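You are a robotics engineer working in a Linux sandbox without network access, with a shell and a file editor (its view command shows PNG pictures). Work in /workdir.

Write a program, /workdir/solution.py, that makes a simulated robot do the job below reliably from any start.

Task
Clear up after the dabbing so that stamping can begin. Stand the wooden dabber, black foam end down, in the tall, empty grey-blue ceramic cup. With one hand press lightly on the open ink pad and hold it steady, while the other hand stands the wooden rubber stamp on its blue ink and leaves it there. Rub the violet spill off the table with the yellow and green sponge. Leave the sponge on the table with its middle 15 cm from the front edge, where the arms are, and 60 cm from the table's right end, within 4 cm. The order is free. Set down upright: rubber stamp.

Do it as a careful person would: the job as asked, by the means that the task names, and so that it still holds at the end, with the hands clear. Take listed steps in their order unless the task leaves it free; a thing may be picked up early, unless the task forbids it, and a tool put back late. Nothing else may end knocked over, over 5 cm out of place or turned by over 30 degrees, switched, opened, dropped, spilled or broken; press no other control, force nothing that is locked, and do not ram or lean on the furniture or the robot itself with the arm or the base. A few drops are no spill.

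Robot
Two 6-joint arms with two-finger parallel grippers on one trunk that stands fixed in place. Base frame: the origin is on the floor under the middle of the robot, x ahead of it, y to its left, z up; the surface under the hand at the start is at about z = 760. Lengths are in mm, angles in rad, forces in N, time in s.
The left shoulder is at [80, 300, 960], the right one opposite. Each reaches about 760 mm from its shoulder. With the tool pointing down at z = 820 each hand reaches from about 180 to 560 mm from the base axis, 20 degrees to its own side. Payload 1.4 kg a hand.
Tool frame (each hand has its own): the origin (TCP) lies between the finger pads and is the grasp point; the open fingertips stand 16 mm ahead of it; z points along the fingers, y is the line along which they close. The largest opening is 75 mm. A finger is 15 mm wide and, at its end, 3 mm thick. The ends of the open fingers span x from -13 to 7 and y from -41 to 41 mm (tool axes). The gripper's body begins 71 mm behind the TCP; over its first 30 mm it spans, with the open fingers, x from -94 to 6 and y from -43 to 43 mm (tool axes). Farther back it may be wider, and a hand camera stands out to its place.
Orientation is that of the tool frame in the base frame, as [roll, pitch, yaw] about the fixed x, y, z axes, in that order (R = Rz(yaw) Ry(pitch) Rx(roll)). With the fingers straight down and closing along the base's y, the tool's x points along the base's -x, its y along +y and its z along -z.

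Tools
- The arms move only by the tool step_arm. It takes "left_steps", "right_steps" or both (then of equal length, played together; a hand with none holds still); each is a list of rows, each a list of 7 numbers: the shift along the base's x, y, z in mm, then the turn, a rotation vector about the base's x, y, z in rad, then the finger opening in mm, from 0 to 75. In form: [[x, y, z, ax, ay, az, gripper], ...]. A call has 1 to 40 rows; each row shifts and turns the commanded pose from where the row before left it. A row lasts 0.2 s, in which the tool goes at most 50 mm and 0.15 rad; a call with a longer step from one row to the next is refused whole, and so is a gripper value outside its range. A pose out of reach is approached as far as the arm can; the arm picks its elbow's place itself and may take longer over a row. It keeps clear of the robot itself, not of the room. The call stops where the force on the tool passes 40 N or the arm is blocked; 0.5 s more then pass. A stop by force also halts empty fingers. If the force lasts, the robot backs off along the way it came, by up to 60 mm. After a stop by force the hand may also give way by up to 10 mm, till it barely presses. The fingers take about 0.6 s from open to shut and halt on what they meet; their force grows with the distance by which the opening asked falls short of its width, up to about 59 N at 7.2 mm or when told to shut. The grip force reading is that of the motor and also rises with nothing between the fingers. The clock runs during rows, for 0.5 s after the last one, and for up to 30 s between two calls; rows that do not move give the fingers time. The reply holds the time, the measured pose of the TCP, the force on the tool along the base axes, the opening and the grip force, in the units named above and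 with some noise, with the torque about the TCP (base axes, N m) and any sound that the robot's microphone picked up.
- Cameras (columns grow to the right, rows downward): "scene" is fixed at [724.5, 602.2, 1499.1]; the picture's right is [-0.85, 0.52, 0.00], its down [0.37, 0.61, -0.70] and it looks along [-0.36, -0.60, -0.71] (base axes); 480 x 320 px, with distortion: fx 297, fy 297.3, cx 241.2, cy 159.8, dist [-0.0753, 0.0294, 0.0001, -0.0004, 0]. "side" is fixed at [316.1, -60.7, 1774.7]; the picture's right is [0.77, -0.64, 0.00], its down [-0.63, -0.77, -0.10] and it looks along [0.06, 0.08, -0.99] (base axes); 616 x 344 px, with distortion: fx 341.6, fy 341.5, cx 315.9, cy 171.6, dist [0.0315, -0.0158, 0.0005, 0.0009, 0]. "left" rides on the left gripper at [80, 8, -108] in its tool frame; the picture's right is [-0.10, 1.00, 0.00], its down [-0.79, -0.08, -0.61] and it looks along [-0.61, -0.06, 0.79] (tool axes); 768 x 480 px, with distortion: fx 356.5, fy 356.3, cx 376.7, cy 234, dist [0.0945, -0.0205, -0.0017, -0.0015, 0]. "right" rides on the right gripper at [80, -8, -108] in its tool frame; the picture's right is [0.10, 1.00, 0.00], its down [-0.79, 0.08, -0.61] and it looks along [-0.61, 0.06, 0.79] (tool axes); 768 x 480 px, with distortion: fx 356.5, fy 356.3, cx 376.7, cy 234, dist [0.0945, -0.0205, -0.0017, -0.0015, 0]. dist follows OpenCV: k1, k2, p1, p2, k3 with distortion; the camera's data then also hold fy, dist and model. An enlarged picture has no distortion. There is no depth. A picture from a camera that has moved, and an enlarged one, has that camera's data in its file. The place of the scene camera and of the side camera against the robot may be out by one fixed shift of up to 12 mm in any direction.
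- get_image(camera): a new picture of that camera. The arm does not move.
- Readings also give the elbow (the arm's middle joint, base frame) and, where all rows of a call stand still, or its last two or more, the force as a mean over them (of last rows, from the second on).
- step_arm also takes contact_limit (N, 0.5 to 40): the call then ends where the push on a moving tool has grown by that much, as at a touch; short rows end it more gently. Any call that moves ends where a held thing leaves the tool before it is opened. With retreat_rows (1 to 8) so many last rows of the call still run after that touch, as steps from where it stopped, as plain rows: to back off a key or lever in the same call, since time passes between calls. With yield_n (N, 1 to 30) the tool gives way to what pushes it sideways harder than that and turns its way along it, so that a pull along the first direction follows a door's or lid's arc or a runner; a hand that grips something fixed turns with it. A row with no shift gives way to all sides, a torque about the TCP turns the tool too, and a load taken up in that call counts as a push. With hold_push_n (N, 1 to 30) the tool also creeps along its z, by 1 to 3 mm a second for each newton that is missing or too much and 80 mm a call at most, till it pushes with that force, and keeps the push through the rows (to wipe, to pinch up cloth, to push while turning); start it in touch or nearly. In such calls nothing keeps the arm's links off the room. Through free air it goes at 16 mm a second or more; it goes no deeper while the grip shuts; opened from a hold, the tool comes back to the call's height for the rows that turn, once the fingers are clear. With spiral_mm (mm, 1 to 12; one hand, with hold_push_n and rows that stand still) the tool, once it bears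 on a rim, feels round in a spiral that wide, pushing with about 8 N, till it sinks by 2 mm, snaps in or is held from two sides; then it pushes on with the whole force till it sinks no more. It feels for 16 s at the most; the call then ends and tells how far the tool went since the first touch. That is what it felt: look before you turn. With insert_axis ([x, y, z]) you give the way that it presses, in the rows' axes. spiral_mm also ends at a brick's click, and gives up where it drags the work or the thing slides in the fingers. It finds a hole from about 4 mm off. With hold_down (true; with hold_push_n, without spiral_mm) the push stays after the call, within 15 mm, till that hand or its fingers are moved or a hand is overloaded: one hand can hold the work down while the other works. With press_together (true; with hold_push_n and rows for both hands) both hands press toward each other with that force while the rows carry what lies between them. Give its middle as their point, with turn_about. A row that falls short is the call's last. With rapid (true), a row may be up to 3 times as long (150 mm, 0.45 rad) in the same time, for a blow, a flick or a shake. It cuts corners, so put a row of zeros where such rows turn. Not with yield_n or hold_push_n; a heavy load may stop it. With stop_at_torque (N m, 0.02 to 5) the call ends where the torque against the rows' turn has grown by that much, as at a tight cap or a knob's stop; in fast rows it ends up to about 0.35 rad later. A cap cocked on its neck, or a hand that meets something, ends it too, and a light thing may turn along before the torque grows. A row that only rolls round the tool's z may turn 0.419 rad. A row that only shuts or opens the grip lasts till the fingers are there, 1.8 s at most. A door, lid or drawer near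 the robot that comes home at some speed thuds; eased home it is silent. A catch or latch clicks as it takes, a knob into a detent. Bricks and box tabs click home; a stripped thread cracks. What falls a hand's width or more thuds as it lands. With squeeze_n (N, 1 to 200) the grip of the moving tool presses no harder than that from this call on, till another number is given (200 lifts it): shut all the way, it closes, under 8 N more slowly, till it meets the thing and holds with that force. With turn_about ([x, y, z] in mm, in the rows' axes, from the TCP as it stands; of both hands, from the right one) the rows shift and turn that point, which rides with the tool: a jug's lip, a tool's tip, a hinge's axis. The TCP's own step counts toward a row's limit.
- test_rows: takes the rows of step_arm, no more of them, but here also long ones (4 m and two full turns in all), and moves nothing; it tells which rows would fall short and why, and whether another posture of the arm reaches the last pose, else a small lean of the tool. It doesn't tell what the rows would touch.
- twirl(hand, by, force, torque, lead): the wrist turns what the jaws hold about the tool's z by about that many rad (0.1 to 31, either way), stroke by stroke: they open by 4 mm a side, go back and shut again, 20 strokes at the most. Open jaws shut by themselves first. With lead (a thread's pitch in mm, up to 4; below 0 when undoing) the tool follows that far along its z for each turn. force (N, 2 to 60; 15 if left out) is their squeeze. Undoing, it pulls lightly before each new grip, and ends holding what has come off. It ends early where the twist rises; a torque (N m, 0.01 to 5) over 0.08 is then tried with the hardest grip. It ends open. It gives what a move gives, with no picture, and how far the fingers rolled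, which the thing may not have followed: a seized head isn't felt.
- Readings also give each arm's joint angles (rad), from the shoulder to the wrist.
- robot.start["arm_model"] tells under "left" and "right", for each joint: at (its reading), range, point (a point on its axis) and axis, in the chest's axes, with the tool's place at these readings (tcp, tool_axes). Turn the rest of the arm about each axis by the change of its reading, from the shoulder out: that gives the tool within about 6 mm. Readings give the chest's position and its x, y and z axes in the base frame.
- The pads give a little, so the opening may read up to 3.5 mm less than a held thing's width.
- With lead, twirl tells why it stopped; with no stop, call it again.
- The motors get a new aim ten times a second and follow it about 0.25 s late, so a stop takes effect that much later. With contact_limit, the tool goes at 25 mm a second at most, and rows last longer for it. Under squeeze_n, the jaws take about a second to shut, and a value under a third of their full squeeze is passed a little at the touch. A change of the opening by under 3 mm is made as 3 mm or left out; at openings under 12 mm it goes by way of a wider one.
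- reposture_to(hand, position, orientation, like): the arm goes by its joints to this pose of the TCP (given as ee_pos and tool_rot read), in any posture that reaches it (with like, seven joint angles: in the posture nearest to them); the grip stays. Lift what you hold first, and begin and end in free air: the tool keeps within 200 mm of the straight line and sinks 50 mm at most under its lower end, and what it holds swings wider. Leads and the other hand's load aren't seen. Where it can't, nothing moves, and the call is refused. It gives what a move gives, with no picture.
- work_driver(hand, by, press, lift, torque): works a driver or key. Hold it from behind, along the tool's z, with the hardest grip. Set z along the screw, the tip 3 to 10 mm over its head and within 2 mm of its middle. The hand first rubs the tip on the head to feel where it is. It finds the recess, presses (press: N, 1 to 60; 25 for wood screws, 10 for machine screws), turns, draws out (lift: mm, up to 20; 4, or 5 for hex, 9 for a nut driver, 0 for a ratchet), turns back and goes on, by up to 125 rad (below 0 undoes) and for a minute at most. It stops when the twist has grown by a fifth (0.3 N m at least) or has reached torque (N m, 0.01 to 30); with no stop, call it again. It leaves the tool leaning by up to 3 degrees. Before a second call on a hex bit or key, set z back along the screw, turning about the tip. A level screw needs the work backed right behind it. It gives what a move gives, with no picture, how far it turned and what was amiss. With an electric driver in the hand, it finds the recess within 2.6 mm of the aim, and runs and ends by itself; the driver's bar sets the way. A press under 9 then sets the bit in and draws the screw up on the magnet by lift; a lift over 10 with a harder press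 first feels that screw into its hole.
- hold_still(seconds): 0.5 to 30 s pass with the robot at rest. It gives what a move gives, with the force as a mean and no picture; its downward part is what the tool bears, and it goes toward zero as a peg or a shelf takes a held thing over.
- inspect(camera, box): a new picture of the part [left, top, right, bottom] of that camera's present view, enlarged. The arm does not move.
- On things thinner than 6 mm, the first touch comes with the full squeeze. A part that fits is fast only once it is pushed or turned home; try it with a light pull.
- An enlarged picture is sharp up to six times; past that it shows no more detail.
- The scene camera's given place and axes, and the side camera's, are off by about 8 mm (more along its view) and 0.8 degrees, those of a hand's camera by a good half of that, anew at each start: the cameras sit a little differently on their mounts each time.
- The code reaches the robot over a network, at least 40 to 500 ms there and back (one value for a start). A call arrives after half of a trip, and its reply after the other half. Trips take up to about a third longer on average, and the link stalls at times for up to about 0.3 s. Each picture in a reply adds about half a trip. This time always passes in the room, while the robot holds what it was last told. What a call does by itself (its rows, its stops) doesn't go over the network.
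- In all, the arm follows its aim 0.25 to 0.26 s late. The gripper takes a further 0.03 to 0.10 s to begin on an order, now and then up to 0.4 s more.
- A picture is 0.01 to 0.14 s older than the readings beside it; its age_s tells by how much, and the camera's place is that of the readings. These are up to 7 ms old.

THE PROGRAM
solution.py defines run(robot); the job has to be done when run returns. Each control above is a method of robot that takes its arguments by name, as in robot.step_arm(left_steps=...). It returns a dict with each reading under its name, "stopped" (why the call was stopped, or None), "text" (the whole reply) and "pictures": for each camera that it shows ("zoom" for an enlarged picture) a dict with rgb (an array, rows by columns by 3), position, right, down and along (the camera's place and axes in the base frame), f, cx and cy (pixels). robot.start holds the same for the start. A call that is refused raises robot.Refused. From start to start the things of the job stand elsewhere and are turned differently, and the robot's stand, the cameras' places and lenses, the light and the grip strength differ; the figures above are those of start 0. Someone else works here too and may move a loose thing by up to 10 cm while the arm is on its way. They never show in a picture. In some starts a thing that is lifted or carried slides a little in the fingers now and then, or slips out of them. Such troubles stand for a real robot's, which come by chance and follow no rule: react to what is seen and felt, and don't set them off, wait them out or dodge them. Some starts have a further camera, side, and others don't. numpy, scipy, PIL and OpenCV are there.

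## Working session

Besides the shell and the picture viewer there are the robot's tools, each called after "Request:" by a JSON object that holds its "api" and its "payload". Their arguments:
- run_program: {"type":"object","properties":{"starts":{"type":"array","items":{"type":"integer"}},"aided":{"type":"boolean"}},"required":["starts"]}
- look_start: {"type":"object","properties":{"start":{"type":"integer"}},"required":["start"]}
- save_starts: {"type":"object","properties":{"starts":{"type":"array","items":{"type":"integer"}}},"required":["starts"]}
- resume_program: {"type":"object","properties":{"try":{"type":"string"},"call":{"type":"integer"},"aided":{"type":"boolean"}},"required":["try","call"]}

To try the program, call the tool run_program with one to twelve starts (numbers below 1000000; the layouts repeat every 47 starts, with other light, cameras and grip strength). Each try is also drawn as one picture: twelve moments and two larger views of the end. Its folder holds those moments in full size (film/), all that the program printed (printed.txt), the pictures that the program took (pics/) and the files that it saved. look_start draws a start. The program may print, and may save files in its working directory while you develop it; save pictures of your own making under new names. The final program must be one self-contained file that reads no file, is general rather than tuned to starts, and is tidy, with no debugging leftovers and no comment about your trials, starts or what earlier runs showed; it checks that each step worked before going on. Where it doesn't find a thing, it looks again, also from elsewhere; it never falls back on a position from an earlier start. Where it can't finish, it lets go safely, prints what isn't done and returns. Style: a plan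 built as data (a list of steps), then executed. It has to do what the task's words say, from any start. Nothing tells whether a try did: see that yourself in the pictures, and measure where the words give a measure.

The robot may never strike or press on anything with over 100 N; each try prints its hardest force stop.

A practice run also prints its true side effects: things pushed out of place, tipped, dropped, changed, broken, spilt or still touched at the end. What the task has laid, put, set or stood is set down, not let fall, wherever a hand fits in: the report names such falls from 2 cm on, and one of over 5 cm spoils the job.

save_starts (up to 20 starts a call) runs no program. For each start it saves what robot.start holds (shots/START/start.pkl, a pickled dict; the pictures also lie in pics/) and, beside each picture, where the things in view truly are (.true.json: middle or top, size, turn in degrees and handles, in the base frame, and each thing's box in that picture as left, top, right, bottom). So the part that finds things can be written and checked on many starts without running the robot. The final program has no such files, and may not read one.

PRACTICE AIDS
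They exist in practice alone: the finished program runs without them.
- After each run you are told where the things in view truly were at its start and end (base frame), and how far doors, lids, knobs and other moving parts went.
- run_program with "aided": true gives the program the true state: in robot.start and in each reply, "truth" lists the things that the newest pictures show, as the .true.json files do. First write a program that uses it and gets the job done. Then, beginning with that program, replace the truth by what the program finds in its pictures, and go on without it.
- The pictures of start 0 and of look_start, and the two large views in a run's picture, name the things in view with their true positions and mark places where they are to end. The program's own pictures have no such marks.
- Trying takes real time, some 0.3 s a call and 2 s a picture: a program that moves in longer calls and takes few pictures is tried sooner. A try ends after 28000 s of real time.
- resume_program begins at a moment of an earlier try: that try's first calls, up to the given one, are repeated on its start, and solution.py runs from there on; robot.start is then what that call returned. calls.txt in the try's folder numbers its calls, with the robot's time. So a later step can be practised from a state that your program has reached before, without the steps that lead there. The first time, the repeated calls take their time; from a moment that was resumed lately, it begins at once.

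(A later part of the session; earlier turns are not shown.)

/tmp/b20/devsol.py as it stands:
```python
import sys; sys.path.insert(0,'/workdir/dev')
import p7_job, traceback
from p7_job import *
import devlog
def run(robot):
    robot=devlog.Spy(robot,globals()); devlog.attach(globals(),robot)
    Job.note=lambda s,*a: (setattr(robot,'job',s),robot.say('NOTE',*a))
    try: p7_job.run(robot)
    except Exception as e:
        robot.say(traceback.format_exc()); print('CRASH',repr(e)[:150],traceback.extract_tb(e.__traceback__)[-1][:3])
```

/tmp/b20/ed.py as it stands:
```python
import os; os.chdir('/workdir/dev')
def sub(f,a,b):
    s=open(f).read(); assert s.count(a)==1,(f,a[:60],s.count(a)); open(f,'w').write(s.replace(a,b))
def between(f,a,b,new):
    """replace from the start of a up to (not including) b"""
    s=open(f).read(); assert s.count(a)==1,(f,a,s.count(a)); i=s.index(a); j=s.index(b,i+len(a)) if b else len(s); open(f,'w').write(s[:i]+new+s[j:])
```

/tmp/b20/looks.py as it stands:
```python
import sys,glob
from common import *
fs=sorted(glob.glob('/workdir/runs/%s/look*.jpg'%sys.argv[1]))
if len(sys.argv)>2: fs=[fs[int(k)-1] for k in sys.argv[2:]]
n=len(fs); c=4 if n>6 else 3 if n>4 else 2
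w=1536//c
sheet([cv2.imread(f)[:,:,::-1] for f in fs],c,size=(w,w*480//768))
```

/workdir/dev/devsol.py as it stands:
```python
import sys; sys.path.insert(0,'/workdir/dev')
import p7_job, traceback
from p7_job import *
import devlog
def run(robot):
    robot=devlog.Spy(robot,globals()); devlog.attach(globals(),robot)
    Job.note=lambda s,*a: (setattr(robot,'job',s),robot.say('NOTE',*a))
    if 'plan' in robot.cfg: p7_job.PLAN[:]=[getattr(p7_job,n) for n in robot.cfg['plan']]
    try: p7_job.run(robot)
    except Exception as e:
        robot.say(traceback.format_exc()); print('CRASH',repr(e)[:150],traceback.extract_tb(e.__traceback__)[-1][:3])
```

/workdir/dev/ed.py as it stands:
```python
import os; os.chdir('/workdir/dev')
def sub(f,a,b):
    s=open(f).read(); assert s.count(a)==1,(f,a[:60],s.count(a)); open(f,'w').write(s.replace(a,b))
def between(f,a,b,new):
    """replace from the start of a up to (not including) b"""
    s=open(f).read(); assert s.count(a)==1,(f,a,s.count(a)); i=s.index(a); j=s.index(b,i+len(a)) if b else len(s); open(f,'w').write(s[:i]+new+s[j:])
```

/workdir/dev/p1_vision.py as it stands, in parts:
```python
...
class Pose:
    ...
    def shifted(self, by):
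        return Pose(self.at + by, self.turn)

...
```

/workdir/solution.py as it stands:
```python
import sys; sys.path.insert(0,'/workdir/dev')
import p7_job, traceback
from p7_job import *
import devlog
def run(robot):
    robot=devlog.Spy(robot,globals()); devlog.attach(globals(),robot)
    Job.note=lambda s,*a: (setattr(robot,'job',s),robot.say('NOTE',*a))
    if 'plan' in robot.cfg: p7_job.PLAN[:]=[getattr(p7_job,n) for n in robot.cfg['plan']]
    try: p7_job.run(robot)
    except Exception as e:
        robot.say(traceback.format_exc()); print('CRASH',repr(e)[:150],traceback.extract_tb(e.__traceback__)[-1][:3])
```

```bash
cd /workdir/dev; cat fake.py; diff bak/b21/p4_rig.py p4_rig.py
```

```text
# development only: kinematic stand-in for the robot and the eyes, to test the planning
import sys,time,pickle,io,contextlib
import p7_job
from p7_job import *
np.set_printoptions(linewidth=200,suppress=True,precision=1)
LAY=pickle.load(open('/workdir/dev/lay.pkl','rb'))
WID={'dabber':8,'stamp':30,'sponge':26}
class Fake:
    class Refused(Exception): pass
    def __init__(s,lay,rng,move=0,drop=None):
        s.W={n:Pose(*p) for n,p in lay['things'].items()}; s.blot=lay['blot']; s.front=Pose(*lay['front']); s.corner=Pose(*lay['corner'])
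        s.T={h:Pose([397,300*SIDE[h],886],aimed(0,0)) for h in SIDE}; s.w=dict.fromkeys(SIDE,75.); s.held={}; s.t=0; s.n=0; s.rng=rng; s.wet=True; s.drop=drop; s.log=[]; s.dropped=''
        for _ in range(move): s.shove(rng.choice(list(s.W)))
        s.start=s.read()
    def free(s,n,p):
        pts=p(shape_points(n)); f=s.front.inverse()(pts)
        return f[:,0].min()>10 and f[:,0].max()<420 and all(distance_to(o,q,pts).min()>6 for o,q in s.W.items() if o!=n) and norm((s.blot-p.at)[:,:2],axis=1).min()>30
    def shove(s,n):
        for _ in range(50):
            p=s.W[n].swung(UP*s.rng.uniform(-.4,.4),s.W[n].at).shifted(level(np.array(s.rng.uniform(0,7)))*s.rng.uniform(40,100))
            if s.free(n,p): s.W[n]=p; return
    def read(s):
        r=dict(stopped=None,time=s.t,pictures={})
        for h in SIDE:
            r[h+'_ee_pos']=s.T[h].at; r[h+'_tool_rot']=Rotation.from_matrix(s.T[h].turn).as_euler('xyz'); r[h+'_grip_width']=s.w[h]; r[h+'_grip_force']=20*(h in s.held); r[h+'_ft_force']=[0,0,5]
        return r
    def hold_still(s,seconds): return s.read()
    def step_arm(s,left_steps=None,right_steps=None,**o):
        h='left' if left_steps else 'right'; rows=np.array(left_steps or right_steps); s.n+=1; s.t+=.7+.2*len(rows)
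        assert len(rows)<=40 and norm(rows[:,:3],axis=1).max()<=50 and norm(rows[:,3:6],axis=1).max()<=.15
        for r in rows:
            s.T[h]=Pose(s.T[h].at+r[:3],spin(r[3:6])@s.T[h].turn)
            if h in s.held:
                n,g=s.held[h]; s.W[n]=s.T[h]*g
                if s.drop==n and s.W[n].at[2]>800 and s.rng.random()<.08:
                    for _ in range(30):
                        p=on_table(s.W[n].at+s.rng.normal(0,30,3),s.rng.uniform(0,7))*RESTS[n][s.rng.integers(1,len(RESTS[n]))][0]
                        if s.free(n,p): s.W[n]=p; del s.held[h]; s.drop=None; s.dropped='%s z%s x%s'%(p.at.round(),p.turn[:,2].round(1),p.turn[:,0].round(1)); break
        w=rows[-1,6]
        if 'hold_push_n' in o and not rows[:,:3].any():
            ax=np.array(o['insert_axis']); ax/=-ax[2]
            if h in s.held:
                n,g=s.held[h]; s.T[h]=s.T[h].shifted(ax*(12 if len(rows)==30 else 14)); s.W[n]=s.T[h]*g
                if len(rows)==30: s.wet=False
            else: s.T[h]=s.T[h].shifted(ax*12*('hold_down' in o))
        if 'squeeze_n' in o:
            n=min(WID,key=lambda n:distance_to(n,s.W[n],s.T[h].at[None])[0])
            if distance_to(n,s.W[n],s.T[h].at[None])[0]<14: s.held[h]=n,s.T[h].inverse()*s.W[n]
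        if h in s.held and w>WID[s.held[h][0]]+5: del s.held[h]
        s.w[h]=WID[s.held[h][0]] if h in s.held else w
        return s.read()
class V:
    def __init__(s,c): s.camera=c; s.open=None
    def scale(s,p): return 1
Belief.variance=lambda *a:50.
def einit(s,robot,belief,arms):
    s.robot,s.belief,s.arms=robot,belief,arms; s.fixed=['scene']
    s.mount={h:Pose([80,8*SIDE[h],-108]) for h in SIDE}
def know(s):
    for n,p in R.W.items():
        if n not in [x for x,_ in s.arms.held.values()] and not(n=='dabber' and norm((p.at-R.W['cup'].at)[:2])<20): s.belief.put(n,p,2.5); s.belief.lost.discard(n)
Eyes.__init__=einit; Eyes.view=lambda s,c:V(c); Eyes.zoom=lambda s,v,p:v
Eyes.look=lambda s,h,n=None:(know(s),(V(h),1.))[1]; Eyes.survey=lambda s,n,scan=True:(know(s),[])[1]; Eyes.unmoved=lambda s,h,n:True
p7_job.hide=lambda *a:None
R=None
def edge(views,frame,across,along,turns):
    if abs(wrap(frame.yaw-R.front.yaw))<1: return 1000,R.front
    if views[0].camera not in SIDE and not R.seen_end: return 0,frame
    return 300,Pose(R.corner.at,frame.turn)
p7_job.find_edge=edge; p7_job.find_spill=lambda v,a:R.blot
def stains(v,area):
    m=(norm(area[...,None,:2]-R.blot[::9,:2],axis=-1).min(-1)<4)&R.wet; return m,m,np.ones(m.shape,bool)
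p7_job.find_stains=stains
Job.wood_in_cup=lambda s,v: 100*(norm((R.W['dabber'].at-R.W['cup'].at)[:2])<20)
def trial(k,seed=0,move=0,drop=None,verbose=False):
    global R
    R=Fake(LAY[k],np.random.default_rng(seed*100+k),move,drop); R.seen_end=k==35 or seed%2; notes=[]
    Job.note=lambda s,*a: notes.append(a) or (verbose and sys.__stdout__.write('%d %s\n'%(R.t,a)))
    out=io.StringIO(); t=time.process_time()
    with contextlib.redirect_stdout(out):
        try: p7_job.run(R)
        except Setback as e: print('CRASH',e)
    pr=[a for a in notes if a[0]=='press']
    ok=[norm((R.W['dabber'].at-R.W['cup'].at)[:2])<10,norm(R.W['stamp'].at-R.W['pad'](INK))<12,not R.wet,norm((R.W['sponge'](MIDDLE['sponge'])-R.corner([150,600,0]))[:2])<15]
    return all(ok) and (drop or not out.getvalue()) and True,'%d/%d %s t%d cpu%d %s %s'%(k,seed,''.join('-+'[int(x)] for x in ok),R.t,time.process_time()-t,(R.dropped if drop else ' '.join('%s%.1f'%(a[1][0],a[2]) for a in pr)),'; '.join(dict.fromkeys(x.split(': ')[-1] for x in out.getvalue().splitlines())))
if __name__=='__main__':
    import argparse,multiprocessing as mp
    p=argparse.ArgumentParser(); p.add_argument('k',type=int,nargs='*'); p.add_argument('-s',type=int,default=0); p.add_argument('-m',type=int,default=0); p.add_argument('-d'); p.add_argument('-v',action='store_true'); p.add_argument('-a',action='store_true'); a=p.parse_args()
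    jobs=[(k,a.s,a.m,a.d,a.v) for k in a.k or range(47)]
    res=mp.Pool(2).starmap(trial,jobs,1) if len(jobs)>1 else [trial(*jobs[0])]
    for ok,t in res:
        if a.a or not ok: print(t)
    print(sum(ok for ok,_ in res),'of',len(res))
9a10,13
> # A setback, or a fit or a plan that was left with nothing to work on.
> TROUBLES = (Setback, ArithmeticError, LookupError, ValueError, cv2.error)
> 
> 
32c36
<         self.front = None
---
>         self.front, self.blocked = None, {hand: [] for hand in SIDE}
84a89,90
>         for known in self.blocked[hand]:
>             ease *= ramp(norm(joints - known, axis=1), 0.15, 0.6)
147a154
>             self.blocked[hand].append(self.joints(hand, Pose.row([goal]))[0])
164c171
<         """Lands the tool at a pose, and presses straight down there."""
---
>         """Lands the tool at a pose, and presses straight down there; the joints' play is taken up on the way."""
166c173
<         self.arrive(hand, tool.shifted(-12 * way), 2.5, 8)
---
>         self.arrive(hand, tool.shifted(24 * UP - 12 * way * FLAT), 2.5, 8)
178c185,190
<         """Drags the tool, pressed down, from place to place; in the end takes the strain off the soft joints."""
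---
>         """Drags the tool, pressed down, from place to place; in the end takes the strain off the soft joints.
> 
>         A drag away from the arm would make the tool dig in, so it is eased up while it is strained that way.
>         """
>         soft = give(hand, self.tool(hand))
>         digging = np.append(np.linalg.solve(soft[:2, :2], soft[2, :2]), 0)
182,183c194,199
<             count = int(norm(shift) / 9) + 1
<             return self.send(hand, np.tile(np.append(shift / count, np.zeros(3)), (count, 1)))
---
>             path = np.linspace(strain, strain + shift, int(norm(shift) / 9) + 2)
>             lift = (path @ digging * 20 / np.maximum(norm(path * FLAT, axis=1), 20)).clip(0)
>             path[1:, 2] = lift[1:]
>             before = self.reading(hand).at
>             through = self.send(hand, np.pad(np.diff(path, axis=0), ((0, 0), (0, 3))))
>             return through, (path[-1] - (self.reading(hand).at - before) * FLAT) * through
187d202
<                 before = self.reading(hand).at
191,193c206,207
<                 through = push(shift)
<                 strain = (strain + shift - (self.reading(hand).at - before)) * FLAT * through
<                 if not through or self.tool(hand).at[2] > place[2] + 9:
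---
>                 through, strain = push(shift)
>                 if not through or self.tool(hand).at[2] > place[2] + 9 + strain[2]:
256c270,271
<         ease = np.mean([self.ease(hand, tools, self.width(hand), other=(other[0], other[1] + more)) for more in (-60, 10, 50)], 0)
---
>         ease = np.mean([self.ease(hand, tools, self.width(hand), other=(other[0], other[1] + more))
>                         for more in (-60, 10, 50)], 0)
263c278,279
<         steps = [[0.0] * 6 + [float(width)] for width in np.linspace(self.width(hand), opening, rows + 1)[1:].clip(0, 75)]
---
>         widths = np.linspace(self.width(hand), opening, rows + 1)[1:].clip(0, 75)
>         steps = [[0.0] * 6 + [float(width)] for width in widths]
```

```bash
cd /workdir/dev; python3 - <<'EOF'
from ed import *
sub('fake.py',"s.T[h].shifted(ax*(12 if len(rows)==30 else 14))","s.T[h].shifted(ax*12-12*UP if len(rows)==35 else ax*14)")
sub('fake.py',"if len(rows)==30: s.wet=False","if len(rows)==35: s.wet=False")
sub('fake.py',"s.T[h].shifted(ax*12*('hold_down' in o))","s.T[h].shifted((ax*12-12*UP)*('hold_down' in o))")
EOF
./fk | tail -8; python3 build.py; cd /workdir; python3 -c "import solution"; sed -n 1,30p solution.py
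```

```text
47 of 47
1994 lines; longer than 120: []
"""Clears up after the dabbing: dabber into the cup, spill rubbed off, stamp onto the held pad, sponge to its place.

The job is the list PLAN at the end of this file: each step has its actions, a check and a number of tries.
The things are found by fitting their known shapes to the pictures. A Kalman filter weighs all sightings and
also learns how far the cameras and the soft arms are off. Lengths are in mm, in the robot's base frame.
"""

from collections import namedtuple
from contextlib import suppress
from functools import lru_cache
from itertools import chain

import cv2
import numpy as np
from scipy.spatial.distance import cdist
from scipy.spatial.transform import Rotation, Slerp

TABLE_Z = 760.0
UP = np.array([0.0, 0.0, 1.0])
FLAT = 1 - UP
rad = np.radians
norm = np.linalg.norm


# ---------------------------------------------------------------- geometry

def spin(vector):
    return Rotation.from_rotvec(np.array(vector, float)).as_matrix()
```

Request:
{"api": "run_program", "payload": {"starts": [20022,31415,47111,58213,64007,77777,81234,90909,250001,731902], "aided": false}}

```text
start 20022: the program ran to its end; ended at 301 s after 206 calls; force stops 0; side effects: none; picture: runs/034_start20022/film.png
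truly, at the start (base frame, mm): varnish dabber middle [439.0, 257.0, 810.0], turned -12.0 degrees; brush pot middle [576.0, -99.0, 807.0], turned 2.0 degrees; rubber stamp middle [593.0, 351.0, 799.0], turned 142.0 degrees; ink pad middle [640.0, 63.0, 768.0], turned 167.0 degrees; ink pad top [648.0, 98.0, 774.0], turned 167.0 degrees; sponge middle [442.0, -217.0, 776.0]; craft table top [738.0, -50.0, 760.0], turned -90.0 degrees; paint rag middle [687.0, -466.0, 761.0], its own corners [[606.0, -399.0, 761.0], [625.0, -546.0, 763.0], [767.0, -531.0, 767.0], [754.0, -386.0, 762.0]], 100% lying open; yellow wide brush middle [710.0, 409.0, 765.0], turned 3.0 degrees; turntable plate middle [750.0, 280.0, 801.0], turned to -0.0 degrees (shut 0.0, open 360.0); paint palette middle [744.0, -247.0, 765.0], turned -89.0 degrees; painting turntable middle [750.0, 280.0, 776.0], turned -90.0 degrees; old silver disc middle [690.0, 530.0, 761.0], turned -78.0 degrees; yellow wide brush bristles middle [803.0, 414.0, 766.0], turned to 0.3 degrees (shut 0.0, open 65.0); rinse jar middle [820.0, -415.0, 805.0], turned -90.0 degrees
truly, at the end (base frame, mm): varnish dabber middle [579.0, -107.0, 816.0], turned -4.0 degrees; brush pot middle [573.0, -99.0, 807.0], turned 0.0 degrees; rubber stamp middle [647.0, 97.0, 813.0], turned 166.0 degrees; ink pad middle [641.0, 63.0, 768.0], turned 167.0 degrees; ink pad top [649.0, 98.0, 774.0], turned 167.0 degrees; sponge middle [491.0, -285.0, 776.0]; craft table top [738.0, -50.0, 760.0], turned -90.0 degrees
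truly, parts that move: turntable plate turns from 0 (shut) to 360 (open) degrees: -0 at the start, -0 to -0 on the way, -0 at the end; yellow wide brush bristles turns from 0 (shut) to 65 (open) degrees: 0.3 at the start, 0.3 to 0.3 on the way, 0.3 at the end; brown flat brush bristles turns from 0 (shut) to 65 (open) degrees: 0.2 at the start, 0.2 to 0.2 on the way, 0.2 at the end; red liner brush bristles turns from 0 (shut) to 65 (open) degrees: 0.8 at the start, 0.8 to 0.8 on the way, 0.8 at the end

start 31415: the program ran to its end; ended at 345 s after 233 calls; force stops 0; side effects: none; picture: runs/034_start31415/film.png
truly, at the start (base frame, mm): varnish dabber middle [433.0, 71.0, 810.0], turned 2.0 degrees; brush pot middle [727.0, -80.0, 807.0], turned 164.0 degrees; rubber stamp middle [537.0, 332.0, 799.0], turned 123.0 degrees; ink pad middle [625.0, 91.0, 768.0], turned -29.0 degrees; ink pad top [608.0, 59.0, 774.0], turned -29.0 degrees; sponge middle [431.0, -243.0, 776.0]; craft table top [788.0, -50.0, 760.0], turned -90.0 degrees; paint rag middle [737.0, -466.0, 761.0], its own corners [[656.0, -399.0, 761.0], [675.0, -546.0, 763.0], [817.0, -531.0, 767.0], [804.0, -386.0, 762.0]], 100% lying open; yellow wide brush middle [760.0, 409.0, 765.0], turned 3.0 degrees; turntable plate middle [800.0, 280.0, 801.0], turned to -0.0 degrees (shut 0.0, open 360.0); paint palette middle [794.0, -247.0, 765.0], turned -89.0 degrees; painting turntable middle [800.0, 280.0, 776.0], turned -90.0 degrees; old silver disc middle [740.0, 530.0, 761.0], turned -78.0 degrees
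truly, at the end (base frame, mm): varnish dabber middle [731.0, -79.0, 816.0], turned 13.0 degrees; brush pot middle [727.0, -80.0, 807.0], turned 164.0 degrees; rubber stamp middle [612.0, 58.0, 813.0], turned 150.0 degrees; ink pad middle [626.0, 90.0, 768.0], turned -29.0 degrees; ink pad top [608.0, 58.0, 774.0], turned -29.0 degrees; sponge middle [540.0, -249.0, 776.0]; craft table top [788.0, -50.0, 760.0], turned -90.0 degrees
truly, parts that move: turntable plate turns from 0 (shut) to 360 (open) degrees: -0 at the start, -0 to -0 on the way, -0 at the end; brown flat brush bristles turns from 0 (shut) to 65 (open) degrees: 0.2 at the start, 0.2 to 0.2 on the way, 0.2 at the end; blue round brush bristles turns from 0 (shut) to 65 (open) degrees: 0.3 at the start, 0.3 to 0.3 on the way, 0.3 at the end; yellow wide brush bristles turns from 0 (shut) to 65 (open) degrees: 0.3 at the start, 0.3 to 0.3 on the way, 0.3 at the end
stand the stamp on the held pad: the stamp cannot be brought to its place as it is held

start 47111: the program ran to its end; ended at 275 s after 181 calls; force stops 0; side effects: none; picture: runs/034_start47111/film.png
truly, at the start (base frame, mm): varnish dabber middle [451.0, 175.0, 810.0], turned -103.0 degrees; brush pot middle [581.0, -140.0, 807.0], turned 14.0 degrees; rubber stamp middle [431.0, 89.0, 799.0], turned 54.0 degrees; ink pad middle [689.0, 37.0, 768.0], turned -61.0 degrees; ink pad top [657.0, 20.0, 774.0], turned -61.0 degrees; sponge middle [394.0, -267.0, 776.0]; craft table top [738.0, -100.0, 760.0], turned -90.0 degrees; yellow wide brush middle [710.0, 359.0, 765.0], turned 3.0 degrees; old silver disc middle [690.0, 480.0, 761.0], turned -78.0 degrees; paint palette middle [744.0, -297.0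, 765.0], turned -89.0 degrees; turntable plate middle [750.0, 230.0, 801.0], turned to -0.0 degrees (shut 0.0, open 360.0); painting turntable middle [750.0, 230.0, 776.0], turned -90.0 degrees; paint rag middle [687.0, -516.0, 761.0], its own corners [[606.0, -449.0, 761.0], [625.0, -596.0, 763.0], [767.0, -581.0, 767.0], [754.0, -436.0, 762.0]], 100% lying open; yellow wide brush bristles middle [803.0, 364.0, 766.0], turned to 0.3 degrees (shut 0.0, open 65.0); sanding block middle [700.0, 610.0, 775.0], turned -5.0 degrees
truly, at the end (base frame, mm): varnish dabber middle [583.0, -139.0, 816.0], turned -104.0 degrees; brush pot middle [581.0, -140.0, 807.0], turned 14.0 degrees; rubber stamp middle [656.0, 23.0, 813.0], turned 119.0 degrees; ink pad middle [692.0, 35.0, 768.0], turned -60.0 degrees; ink pad top [661.0, 17.0, 774.0], turned -60.0 degrees; sponge middle [484.0, -298.0, 776.0]; craft table top [738.0, -100.0, 760.0], turned -90.0 degrees
truly, parts that move: turntable plate turns from 0 (shut) to 360 (open) degrees: -0 at the start, -0 to -0 on the way, -0 at the end; yellow wide brush bristles turns from 0 (shut) to 65 (open) degrees: 0.3 at the start, 0.3 to 0.3 on the way, 0.3 at the end; brown flat brush bristles turns from 0 (shut) to 65 (open) degrees: 0.2 at the start, 0.2 to 0.2 on the way, 0.2 at the end; red liner brush bristles turns from 0 (shut) to 65 (open) degrees: 0.8 at the start, 0.8 to 0.8 on the way, 0.8 at the end

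start 58213: the program ran to its end; ended at 332 s after 186 calls; force stops 0; side effects: none; picture: runs/034_start58213/film.png
truly, at the start (base frame, mm): varnish dabber middle [422.0, 251.0, 810.0], turned -128.0 degrees; brush pot middle [626.0, -92.0, 807.0], turned -6.0 degrees; rubber stamp middle [579.0, 226.0, 799.0], turned -101.0 degrees; ink pad middle [498.0, 101.0, 768.0], turned 72.0 degrees; ink pad top [533.0, 90.0, 774.0], turned 72.0 degrees; sponge middle [440.0, -193.0, 776.0]; craft table top [688.0, -50.0, 760.0], turned -90.0 degrees; yellow wide brush middle [660.0, 409.0, 765.0], turned 3.0 degrees; turntable plate middle [700.0, 280.0, 801.0], turned to -0.0 degrees (shut 0.0, open 360.0); paint rag middle [637.0, -466.0, 761.0], its own corners [[556.0, -399.0, 761.0], [575.0, -546.0, 763.0], [717.0, -531.0, 767.0], [704.0, -386.0, 762.0]], 100% lying open; paint palette middle [694.0, -247.0, 765.0], turned -89.0 degrees; painting turntable middle [700.0, 280.0, 776.0], turned -90.0 degrees; old silver disc middle [640.0, 530.0, 761.0], turned -78.0 degrees; yellow wide brush bristles middle [753.0, 414.0, 766.0], turned to 0.3 degrees (shut 0.0, open 65.0); rinse jar middle [770.0, -415.0, 805.0], turned -90.0 degrees; half-painted disc middle [746.0, -69.0, 761.0], turned 12.0 degrees
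truly, at the end (base frame, mm): varnish dabber middle [632.0, -86.0, 816.0], turned -145.0 degrees; brush pot middle [626.0, -91.0, 807.0], turned -4.0 degrees; rubber stamp middle [531.0, 91.0, 813.0], turned -107.0 degrees; ink pad middle [498.0, 101.0, 768.0], turned 73.0 degrees; ink pad top [532.0, 91.0, 774.0], turned 73.0 degrees; sponge middle [443.0, -252.0, 776.0]; craft table top [688.0, -50.0, 760.0], turned -90.0 degrees; paint rag middle [637.0, -466.0, 761.0], its own corners [[556.0, -399.0, 761.0], [575.0, -546.0, 763.0], [717.0, -531.0, 767.0], [704.0, -386.0, 762.0]], 100% lying open
truly, parts that move: turntable plate turns from 0 (shut) to 360 (open) degrees: -0 at the start, -0 to -0 on the way, -0 at the end; yellow wide brush bristles turns from 0 (shut) to 65 (open) degrees: 0.3 at the start, 0.3 to 0.3 on the way, 0.3 at the end; brown flat brush bristles turns from 0 (shut) to 65 (open) degrees: 0.2 at the start, 0.2 to 0.2 on the way, 0.2 at the end; red liner brush bristles turns from 0 (shut) to 65 (open) degrees: 0.8 at the start, 0.8 to 0.8 on the way, 0.8 at the end; blue round brush bristles turns from 0 (shut) to 65 (open) degrees: 0.3 at the start, 0.3 to 0.3 on the way, 0.3 at the end

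start 64007: the program ran to its end; ended at 545 s after 385 calls; force stops 0; side effects: none; picture: runs/034_start64007/film.png
truly, at the start (base frame, mm): varnish dabber middle [463.0, 189.0, 810.0], turned -66.0 degrees; brush pot middle [591.0, -82.0, 807.0], turned -40.0 degrees; rubber stamp middle [490.0, 360.0, 799.0], turned 72.0 degrees; ink pad middle [629.0, 84.0, 768.0], turned 0.0 degrees; ink pad top [629.0, 48.0, 774.0], turned 0.0 degrees; sponge middle [390.0, -275.0, 776.0]; craft table top [688.0, -50.0, 760.0], turned -90.0 degrees; yellow wide brush middle [660.0, 409.0, 765.0], turned 3.0 degrees; turntable plate middle [700.0, 280.0, 801.0], turned to -0.0 degrees (shut 0.0, open 360.0); paint rag middle [637.0, -466.0, 761.0], its own corners [[556.0, -399.0, 761.0], [575.0, -546.0, 763.0], [717.0, -531.0, 767.0], [704.0, -386.0, 762.0]], 100% lying open; paint palette middle [694.0, -247.0, 765.0], turned -89.0 degrees; painting turntable middle [700.0, 280.0, 776.0], turned -90.0 degrees; old silver disc middle [640.0, 530.0, 761.0], turned -78.0 degrees; rinse jar middle [770.0, -415.0, 805.0], turned -90.0 degrees; half-painted disc middle [746.0, -69.0, 761.0], turned 12.0 degrees
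truly, at the end (base frame, mm): varnish dabber middle [593.0, -80.0, 816.0], turned -51.0 degrees; brush pot middle [590.0, -82.0, 807.0], turned -40.0 degrees; rubber stamp middle [630.0, 48.0, 813.0], turned -2.0 degrees; ink pad middle [628.0, 82.0, 768.0], turned -1.0 degrees; ink pad top [627.0, 46.0, 774.0], turned -1.0 degrees; sponge middle [441.0, -253.0, 776.0]; craft table top [688.0, -50.0, 760.0], turned -90.0 degrees; paint rag middle [637.0, -466.0, 761.0], its own corners [[556.0, -399.0, 761.0], [575.0, -546.0, 763.0], [717.0, -531.0, 767.0], [704.0, -386.0, 762.0]], 100% lying open
truly, parts that move: turntable plate turns from 0 (shut) to 360 (open) degrees: -0 at the start, -0 to -0 on the way, -0 at the end; brown flat brush bristles turns from 0 (shut) to 65 (open) degrees: 0.2 at the start, 0.2 to 0.2 on the way, 0.2 at the end; yellow wide brush bristles turns from 0 (shut) to 65 (open) degrees: 0.3 at the start, 0.3 to 0.3 on the way, 0.3 at the end; blue round brush bristles turns from 0 (shut) to 65 (open) degrees: 0.3 at the start, 0.3 to 0.3 on the way, 0.3 at the end; red liner brush bristles turns from 0 (shut) to 65 (open) degrees: 0.8 at the start, 0.8 to 0.8 on the way, 0.8 at the end
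stand the dabber in the cup: the dabber is not seen
stand the dabber in the cup: the dabber is not seen
stand the dabber in the cup: the dabber is not seen
stand the dabber in the cup: the dabber is not seen
not done: stand the dabber in the cup

start 77777: the program ran to its end; ended at 307 s after 201 calls; force stops 0; side effects: none; picture: runs/034_start77777/film.png
truly, at the start (base frame, mm): varnish dabber middle [366.0, 106.0, 810.0], turned -31.0 degrees; brush pot middle [715.0, -3.0, 807.0], turned 98.0 degrees; rubber stamp middle [431.0, 244.0, 799.0], turned 153.0 degrees; ink pad middle [508.0, 123.0, 768.0], turned 1.0 degrees; ink pad top [508.0, 87.0, 774.0], turned 1.0 degrees; sponge middle [401.0, -297.0, 776.0]; craft table top [738.0, -100.0, 760.0], turned -90.0 degrees; yellow wide brush middle [710.0, 359.0, 765.0], turned 3.0 degrees; old silver disc middle [690.0, 480.0, 761.0], turned -78.0 degrees; paint palette middle [744.0, -297.0, 765.0], turned -89.0 degrees; turntable plate middle [750.0, 230.0, 801.0], turned to -0.0 degrees (shut 0.0, open 360.0); painting turntable middle [750.0, 230.0, 776.0], turned -90.0 degrees; paint rag middle [687.0, -516.0, 761.0], its own corners [[606.0, -449.0, 761.0], [625.0, -596.0, 763.0], [767.0, -581.0, 767.0], [754.0, -436.0, 762.0]], 100% lying open; yellow wide brush bristles middle [803.0, 364.0, 766.0], turned to 0.3 degrees (shut 0.0, open 65.0); sanding block middle [700.0, 610.0, 775.0], turned -5.0 degrees
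truly, at the end (base frame, mm): varnish dabber middle [721.0, -2.0, 816.0], turned -20.0 degrees; brush pot middle [715.0, -3.0, 807.0], turned 97.0 degrees; rubber stamp middle [482.0, 134.0, 813.0], turned 173.0 degrees; ink pad middle [484.0, 166.0, 768.0], turned -6.0 degrees; ink pad top [480.0, 130.0, 774.0], turned -6.0 degrees; sponge middle [488.0, -303.0, 776.0]; craft table top [738.0, -100.0, 760.0], turned -90.0 degrees
truly, parts that move: turntable plate turns from 0 (shut) to 360 (open) degrees: -0 at the start, -0 to -0 on the way, -0 at the end; yellow wide brush bristles turns from 0 (shut) to 65 (open) degrees: 0.3 at the start, 0.3 to 0.3 on the way, 0.3 at the end; brown flat brush bristles turns from 0 (shut) to 65 (open) degrees: 0.2 at the start, 0.2 to 0.2 on the way, 0.2 at the end; blue round brush bristles turns from 0 (shut) to 65 (open) degrees: 0.3 at the start, 0.3 to 0.3 on the way, 0.3 at the end

start 81234: the program ran to its end; ended at 318 s after 214 calls; force stops 0; side effects: none; picture: runs/034_start81234/film.png
truly, at the start (base frame, mm): varnish dabber middle [455.0, 115.0, 810.0], turned 61.0 degrees; brush pot middle [666.0, -85.0, 807.0], turned 39.0 degrees; rubber stamp middle [634.0, 291.0, 799.0], turned 77.0 degrees; ink pad middle [689.0, 78.0, 768.0], turned 104.0 degrees; ink pad top [724.0, 87.0, 774.0], turned 104.0 degrees; sponge middle [579.0, -205.0, 776.0]; craft table top [788.0, -100.0, 760.0], turned -90.0 degrees; yellow wide brush middle [760.0, 359.0, 765.0], turned 3.0 degrees; old silver disc middle [740.0, 480.0, 761.0], turned -78.0 degrees; paint palette middle [794.0, -297.0, 765.0], turned -89.0 degrees; turntable plate middle [800.0, 230.0, 801.0], turned to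 -0.0 degrees (shut 0.0, open 360.0); paint rag middle [737.0, -516.0, 761.0], its own corners [[656.0, -449.0, 761.0], [675.0, -596.0, 763.0], [817.0, -581.0, 767.0], [804.0, -436.0, 762.0]], 100% lying open; painting turntable middle [800.0, 230.0, 776.0], turned -90.0 degrees
truly, at the end (base frame, mm): varnish dabber middle [673.0, -76.0, 816.0], turned 63.0 degrees; brush pot middle [664.0, -82.0, 807.0], turned 38.0 degrees; rubber stamp middle [728.0, 82.0, 813.0], turned 104.0 degrees; ink pad middle [690.0, 79.0, 768.0], turned 104.0 degrees; ink pad top [725.0, 87.0, 774.0], turned 104.0 degrees; sponge middle [556.0, -310.0, 776.0]; craft table top [788.0, -100.0, 760.0], turned -90.0 degrees
truly, parts that move: turntable plate turns from 0 (shut) to 360 (open) degrees: -0 at the start, -0 to -0 on the way, -0 at the end; brown flat brush bristles turns from 0 (shut) to 65 (open) degrees: 0.2 at the start, 0.2 to 0.2 on the way, 0.2 at the end; blue round brush bristles turns from 0 (shut) to 65 (open) degrees: 0.3 at the start, 0.3 to 0.3 on the way, 0.3 at the end; yellow wide brush bristles turns from 0 (shut) to 65 (open) degrees: 0.3 at the start, 0.3 to 0.3 on the way, 0.3 at the end; red liner brush bristles turns from 0 (shut) to 65 (open) degrees: 0.8 at the start, 0.8 to 0.8 on the way, 0.8 at the end

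start 90909: the program ran to its end; ended at 324 s after 195 calls; force stops 0; side effects: none; picture: runs/034_start90909/film.png
truly, at the start (base frame, mm): varnish dabber middle [531.0, 101.0, 810.0], turned 97.0 degrees; brush pot middle [667.0, -32.0, 807.0], turned 178.0 degrees; rubber stamp middle [547.0, 350.0, 799.0], turned -39.0 degrees; ink pad middle [649.0, 104.0, 768.0], turned 1.0 degrees; ink pad top [650.0, 68.0, 774.0], turned 1.0 degrees; sponge middle [468.0, -266.0, 776.0]; craft table top [788.0, -50.0, 760.0], turned -90.0 degrees; paint rag middle [737.0, -466.0, 761.0], its own corners [[656.0, -399.0, 761.0], [675.0, -546.0, 763.0], [817.0, -531.0, 767.0], [804.0, -386.0, 762.0]], 100% lying open; yellow wide brush middle [760.0, 409.0, 765.0], turned 3.0 degrees; turntable plate middle [800.0, 280.0, 801.0], turned to -0.0 degrees (shut 0.0, open 360.0); paint palette middle [794.0, -247.0, 765.0], turned -89.0 degrees; painting turntable middle [800.0, 280.0, 776.0], turned -90.0 degrees; old silver disc middle [740.0, 530.0, 761.0], turned -78.0 degrees
truly, at the end (base frame, mm): varnish dabber middle [674.0, -28.0, 816.0], turned 102.0 degrees; brush pot middle [666.0, -32.0, 807.0], turned 178.0 degrees; rubber stamp middle [650.0, 70.0, 813.0], turned -176.0 degrees; ink pad middle [649.0, 104.0, 768.0], turned 1.0 degrees; ink pad top [650.0, 68.0, 774.0], turned 1.0 degrees; sponge middle [542.0, -250.0, 776.0]; craft table top [788.0, -50.0, 760.0], turned -90.0 degrees
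truly, parts that move: turntable plate turns from 0 (shut) to 360 (open) degrees: -0 at the start, -0 to -0 on the way, -0 at the end; brown flat brush bristles turns from 0 (shut) to 65 (open) degrees: 0.2 at the start, 0.2 to 0.2 on the way, 0.2 at the end; yellow wide brush bristles turns from 0 (shut) to 65 (open) degrees: 0.3 at the start, 0.3 to 0.3 on the way, 0.3 at the end; red liner brush bristles turns from 0 (shut) to 65 (open) degrees: 0.8 at the start, 0.8 to 0.8 on the way, 0.8 at the end

start 250001: the program ran to its end; ended at 294 s after 199 calls; force stops 0; side effects: none; picture: runs/034_start250001/film.png
truly, at the start (base frame, mm): varnish dabber middle [464.0, 39.0, 810.0], turned -24.0 degrees; brush pot middle [549.0, -148.0, 807.0], turned -171.0 degrees; rubber stamp middle [617.0, 253.0, 799.0], turned 6.0 degrees; ink pad middle [631.0, 30.0, 768.0], turned 86.0 degrees; ink pad top [667.0, 28.0, 774.0], turned 86.0 degrees; sponge middle [518.0, -324.0, 776.0]; craft table top [738.0, -100.0, 760.0], turned -90.0 degrees; yellow wide brush middle [710.0, 359.0, 765.0], turned 3.0 degrees; paint palette middle [744.0, -297.0, 765.0], turned -89.0 degrees; old silver disc middle [690.0, 480.0, 761.0], turned -78.0 degrees; turntable plate middle [750.0, 230.0, 801.0], turned to -0.0 degrees (shut 0.0, open 360.0); painting turntable middle [750.0, 230.0, 776.0], turned -90.0 degrees; paint rag middle [687.0, -516.0, 761.0], its own corners [[606.0, -449.0, 761.0], [625.0, -596.0, 763.0], [767.0, -581.0, 767.0], [754.0, -436.0, 762.0]], 100% lying open; yellow wide brush bristles middle [803.0, 364.0, 766.0], turned to 0.3 degrees (shut 0.0, open 65.0)
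truly, at the end (base frame, mm): varnish dabber middle [553.0, -142.0, 816.0], turned -21.0 degrees; brush pot middle [553.0, -145.0, 807.0], turned -176.0 degrees; rubber stamp middle [666.0, 28.0, 813.0], turned -95.0 degrees; ink pad middle [634.0, 31.0, 768.0], turned 86.0 degrees; ink pad top [670.0, 28.0, 774.0], turned 86.0 degrees; sponge middle [499.0, -308.0, 776.0]; craft table top [738.0, -100.0, 760.0], turned -90.0 degrees
truly, parts that move: turntable plate turns from 0 (shut) to 360 (open) degrees: -0 at the start, -0 to -0 on the way, -0 at the end; yellow wide brush bristles turns from 0 (shut) to 65 (open) degrees: 0.3 at the start, 0.3 to 0.3 on the way, 0.3 at the end; brown flat brush bristles turns from 0 (shut) to 65 (open) degrees: 0.2 at the start, 0.2 to 0.2 on the way, 0.2 at the end; blue round brush bristles turns from 0 (shut) to 65 (open) degrees: 0.3 at the start, 0.3 to 0.3 on the way, 0.3 at the end; red liner brush bristles turns from 0 (shut) to 65 (open) degrees: 0.8 at the start, 0.8 to 0.8 on the way, 0.8 at the end

start 731902: the program ran to its end; ended at 312 s after 200 calls; force stops 0; side effects: none; picture: runs/034_start731902/film.png
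truly, at the start (base frame, mm): varnish dabber middle [455.0, 115.0, 810.0], turned 61.0 degrees; brush pot middle [666.0, -85.0, 807.0], turned 39.0 degrees; rubber stamp middle [634.0, 291.0, 799.0], turned 77.0 degrees; ink pad middle [689.0, 78.0, 768.0], turned 104.0 degrees; ink pad top [724.0, 87.0, 774.0], turned 104.0 degrees; sponge middle [579.0, -205.0, 776.0]; craft table top [788.0, -100.0, 760.0], turned -90.0 degrees; yellow wide brush middle [760.0, 359.0, 765.0], turned 3.0 degrees; old silver disc middle [740.0, 480.0, 761.0], turned -78.0 degrees; paint palette middle [794.0, -297.0, 765.0], turned -89.0 degrees; paint rag middle [737.0, -516.0, 761.0], its own corners [[656.0, -449.0, 761.0], [675.0, -596.0, 763.0], [817.0, -581.0, 767.0], [804.0, -436.0, 762.0]], 100% lying open; turntable plate middle [800.0, 230.0, 801.0], turned to -0.0 degrees (shut 0.0, open 360.0); painting turntable middle [800.0, 230.0, 776.0], turned -90.0 degrees
truly, at the end (base frame, mm): varnish dabber middle [677.0, -78.0, 816.0], turned 57.0 degrees; brush pot middle [666.0, -84.0, 807.0], turned 38.0 degrees; rubber stamp middle [719.0, 80.0, 813.0], turned 103.0 degrees; ink pad middle [689.0, 78.0, 768.0], turned 104.0 degrees; ink pad top [724.0, 87.0, 774.0], turned 104.0 degrees; sponge middle [547.0, -302.0, 776.0]; craft table top [788.0, -100.0, 760.0], turned -90.0 degrees
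truly, parts that move: turntable plate turns from 0 (shut) to 360 (open) degrees: -0 at the start, -0 to -0 on the way, -0 at the end; brown flat brush bristles turns from 0 (shut) to 65 (open) degrees: 0.2 at the start, 0.2 to 0.2 on the way, 0.2 at the end; red liner brush bristles turns from 0 (shut) to 65 (open) degrees: 0.8 at the start, 0.8 to 0.8 on the way, 0.8 at the end; blue round brush bristles turns from 0 (shut) to 65 (open) degrees: 0.3 at the start, 0.3 to 0.3 on the way, 0.3 at the end; yellow wide brush bristles turns from 0 (shut) to 65 (open) degrees: 0.3 at the start, 0.3 to 0.3 on the way, 0.3 at the end
```

View /workdir/runs/034_start20022/film.png

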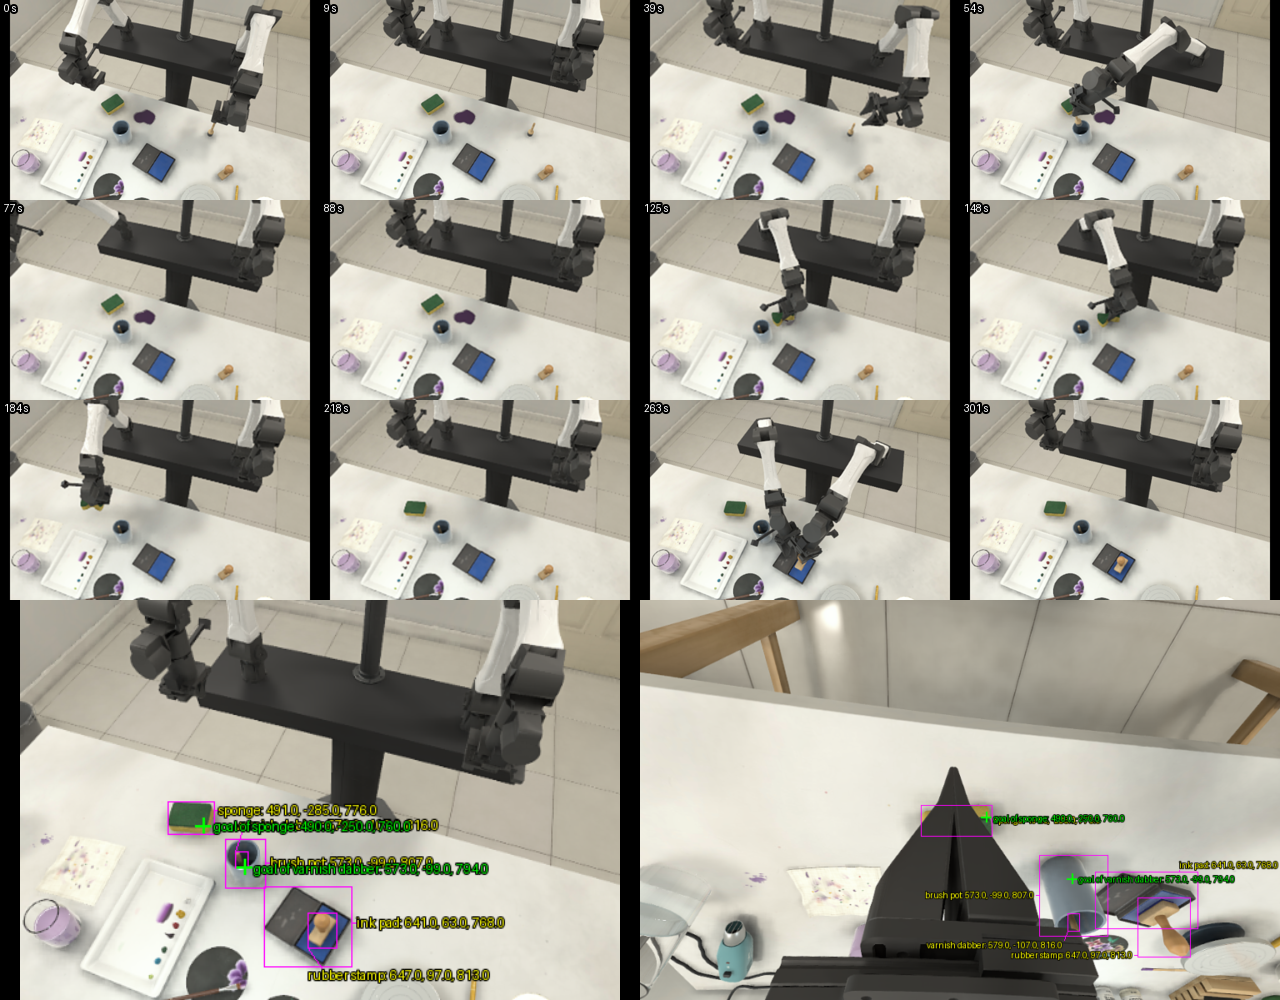

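```bash
cd /workdir/runs; ls 034_start20022 034_start20022/pics | head -120 | tr '\n' ' '; echo; head -c 1500 034_start20022/calls.txt
```

```text
034_start20022: calls.txt film film.png pics printed.txt solution.py  034_start20022/pics: 000_left.json 000_left.png 000_right.json 000_right.png 000_scene.json 000_scene.png 000_side.json 000_side.png 006_scene.json 006_scene.png 007_zoom.json 007_zoom.png 008_zoom.json 008_zoom.png 009_zoom.json 009_zoom.png 010_zoom.json 010_zoom.png 011_zoom.json 011_zoom.png 012_side.json 012_side.png 013_left.json 013_left.png 014_right.json 014_right.png 015_scene.json 015_scene.png 016_side.json 016_side.png 018_left.json 018_left.png 021_left.json 021_left.png 024_left.json 024_left.png 027_left.json 027_left.png 029_left.json 029_left.png 032_left.json 032_left.png 034_left.json 034_left.png 042_left.json 042_left.png 044_left.json 044_left.png 045_scene.json 045_scene.png 056_left.json 056_left.png 058_scene.json 058_scene.png 059_side.json 059_side.png 061_right.json 061_right.png 064_right.json 064_right.png 066_right.json 066_right.png 069_scene.json 069_scene.png 070_zoom.json 070_zoom.png 071_side.json 071_side.png 072_zoom.json 072_zoom.png 074_right.json 074_right.png 078_right.json 078_right.png 080_right.json 080_right.png 083_right.json 083_right.png 093_right.json 093_right.png 153_right.json 153_right.png 157_right.json 157_right.png 167_scene.json 167_scene.png 168_zoom.json 168_zoom.png 169_side.json 169_side.png 170_zoom.json 170_zoom.png 172_left.json 172_left.png 175_right.json 175_right.png 179_left.json 179_left.png 181_left.json 181_left.png 185_left.json 185_left.png 195_left.json 195_left.png 198_right.json 198_right.png 201_right.json 201_right.png 210_left.json 210_left.png 213_left.json 
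1 1.9 s step_arm
2 3.4 s step_arm
3 5.1 s step_arm
4 6.7 s step_arm
5 6.7 s get_image
6 6.9 s inspect
7 7.3 s inspect
8 7.4 s inspect
9 8.3 s inspect
10 8.7 s inspect
11 8.8 s get_image
12 9.0 s get_image
13 9.2 s get_image
14 9.4 s get_image
15 9.5 s get_image
16 13.2 s step_arm
17 13.3 s get_image
18 18.3 s step_arm
19 18.4 s get_image
20 24.3 s step_arm
21 24.4 s get_image
22 30.6 s step_arm
23 30.6 s get_image
24 35.1 s step_arm
25 35.2 s get_image
26 39.4 s step_arm
27 39.5 s get_image
28 40.6 s step_arm
29 40.6 s get_image
30 42.3 s step_arm
31 43.1 s step_arm
32 45.4 s step_arm
33 47.0 s step_arm
34 51.0 s step_arm
35 51.1 s get_image
36 53.7 s step_arm
37 53.7 s get_image
38 54.0 s get_image
39 54.8 s step_arm
40 57.3 s step_arm
41 58.1 s step_arm
42 61.3 s step_arm
43 62.6 s step_arm
44 64.2 s step_arm
45 65.5 s step_arm
46 66.5 s step_arm
47 66.6 s get_image
48 70.7 s step_arm
49 70.8 s get_image
50 70.9 s get_image
51 74.8 s step_arm
52 74.8 s get_image
53 76.8 s step_arm
54 76.8 s get_image
55 78.3 s step_arm
56 78.4 s get_image
57 82.8 s step_arm
58 82.9 s get_image
59 83.0 s inspect
60 83.1 s get_image
61 83.2 s inspect
62 85.9 s step_arm
63 85.9 s get_image
64 88.3 s step_arm
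65 91.1 s step_arm
66 91.2 s get_image
67 92.7 s step_arm
68 92.8 s get_image
69 94.0 s step_arm
70 94.1 s get_image
71 94.9 s step_arm
72 96.5 s step_arm
73 97.2 s step_arm
74 98.0 s step_arm
75 98.8 s step_arm
76 99.5 s step_arm
77 103.1 s step_arm
78 104.5 s step_arm
79 104.5 s get_imag
```

```bash
cd /workdir; cp solution.py dev/bak/sol_034.py; cp dev/devsol.py solution.py; cat dev/cfg.txt; cat dev/cl.sh dev/looks.py
```

```text
dict()
#!/bin/bash
# cl.sh RUN from to [width] : the log of some calls, without the sightings unless ALL=1
awk -v a=$2 -v b=$3 '{n=substr($2,2)+0; if ($2 ~ /^#/ && n>=a && n<=b) print}' /workdir/runs/$1/log.txt | { if [ -z "$ALL" ]; then grep -v "  sight "; else cat; fi; } | sed -E "s/ +/ /g; s/'insert_axis': \[[^]]*\]//" | cut -c1-${4:-170}
import sys,glob
from common import *
fs=sorted(glob.glob('/workdir/runs/%s/look*.jpg'%sys.argv[1]),key=lambda f:int(f.split('look')[-1][:-4]))
if len(sys.argv)>2: fs=[fs[int(k)-1] for k in sys.argv[2:]]
n=len(fs); c=4 if n>6 else 3 if n>4 else 2
w=1280//c
sheet([cv2.imread(f)[:,:,::-1] for f in fs],c,size=(w,w*480//768))
```

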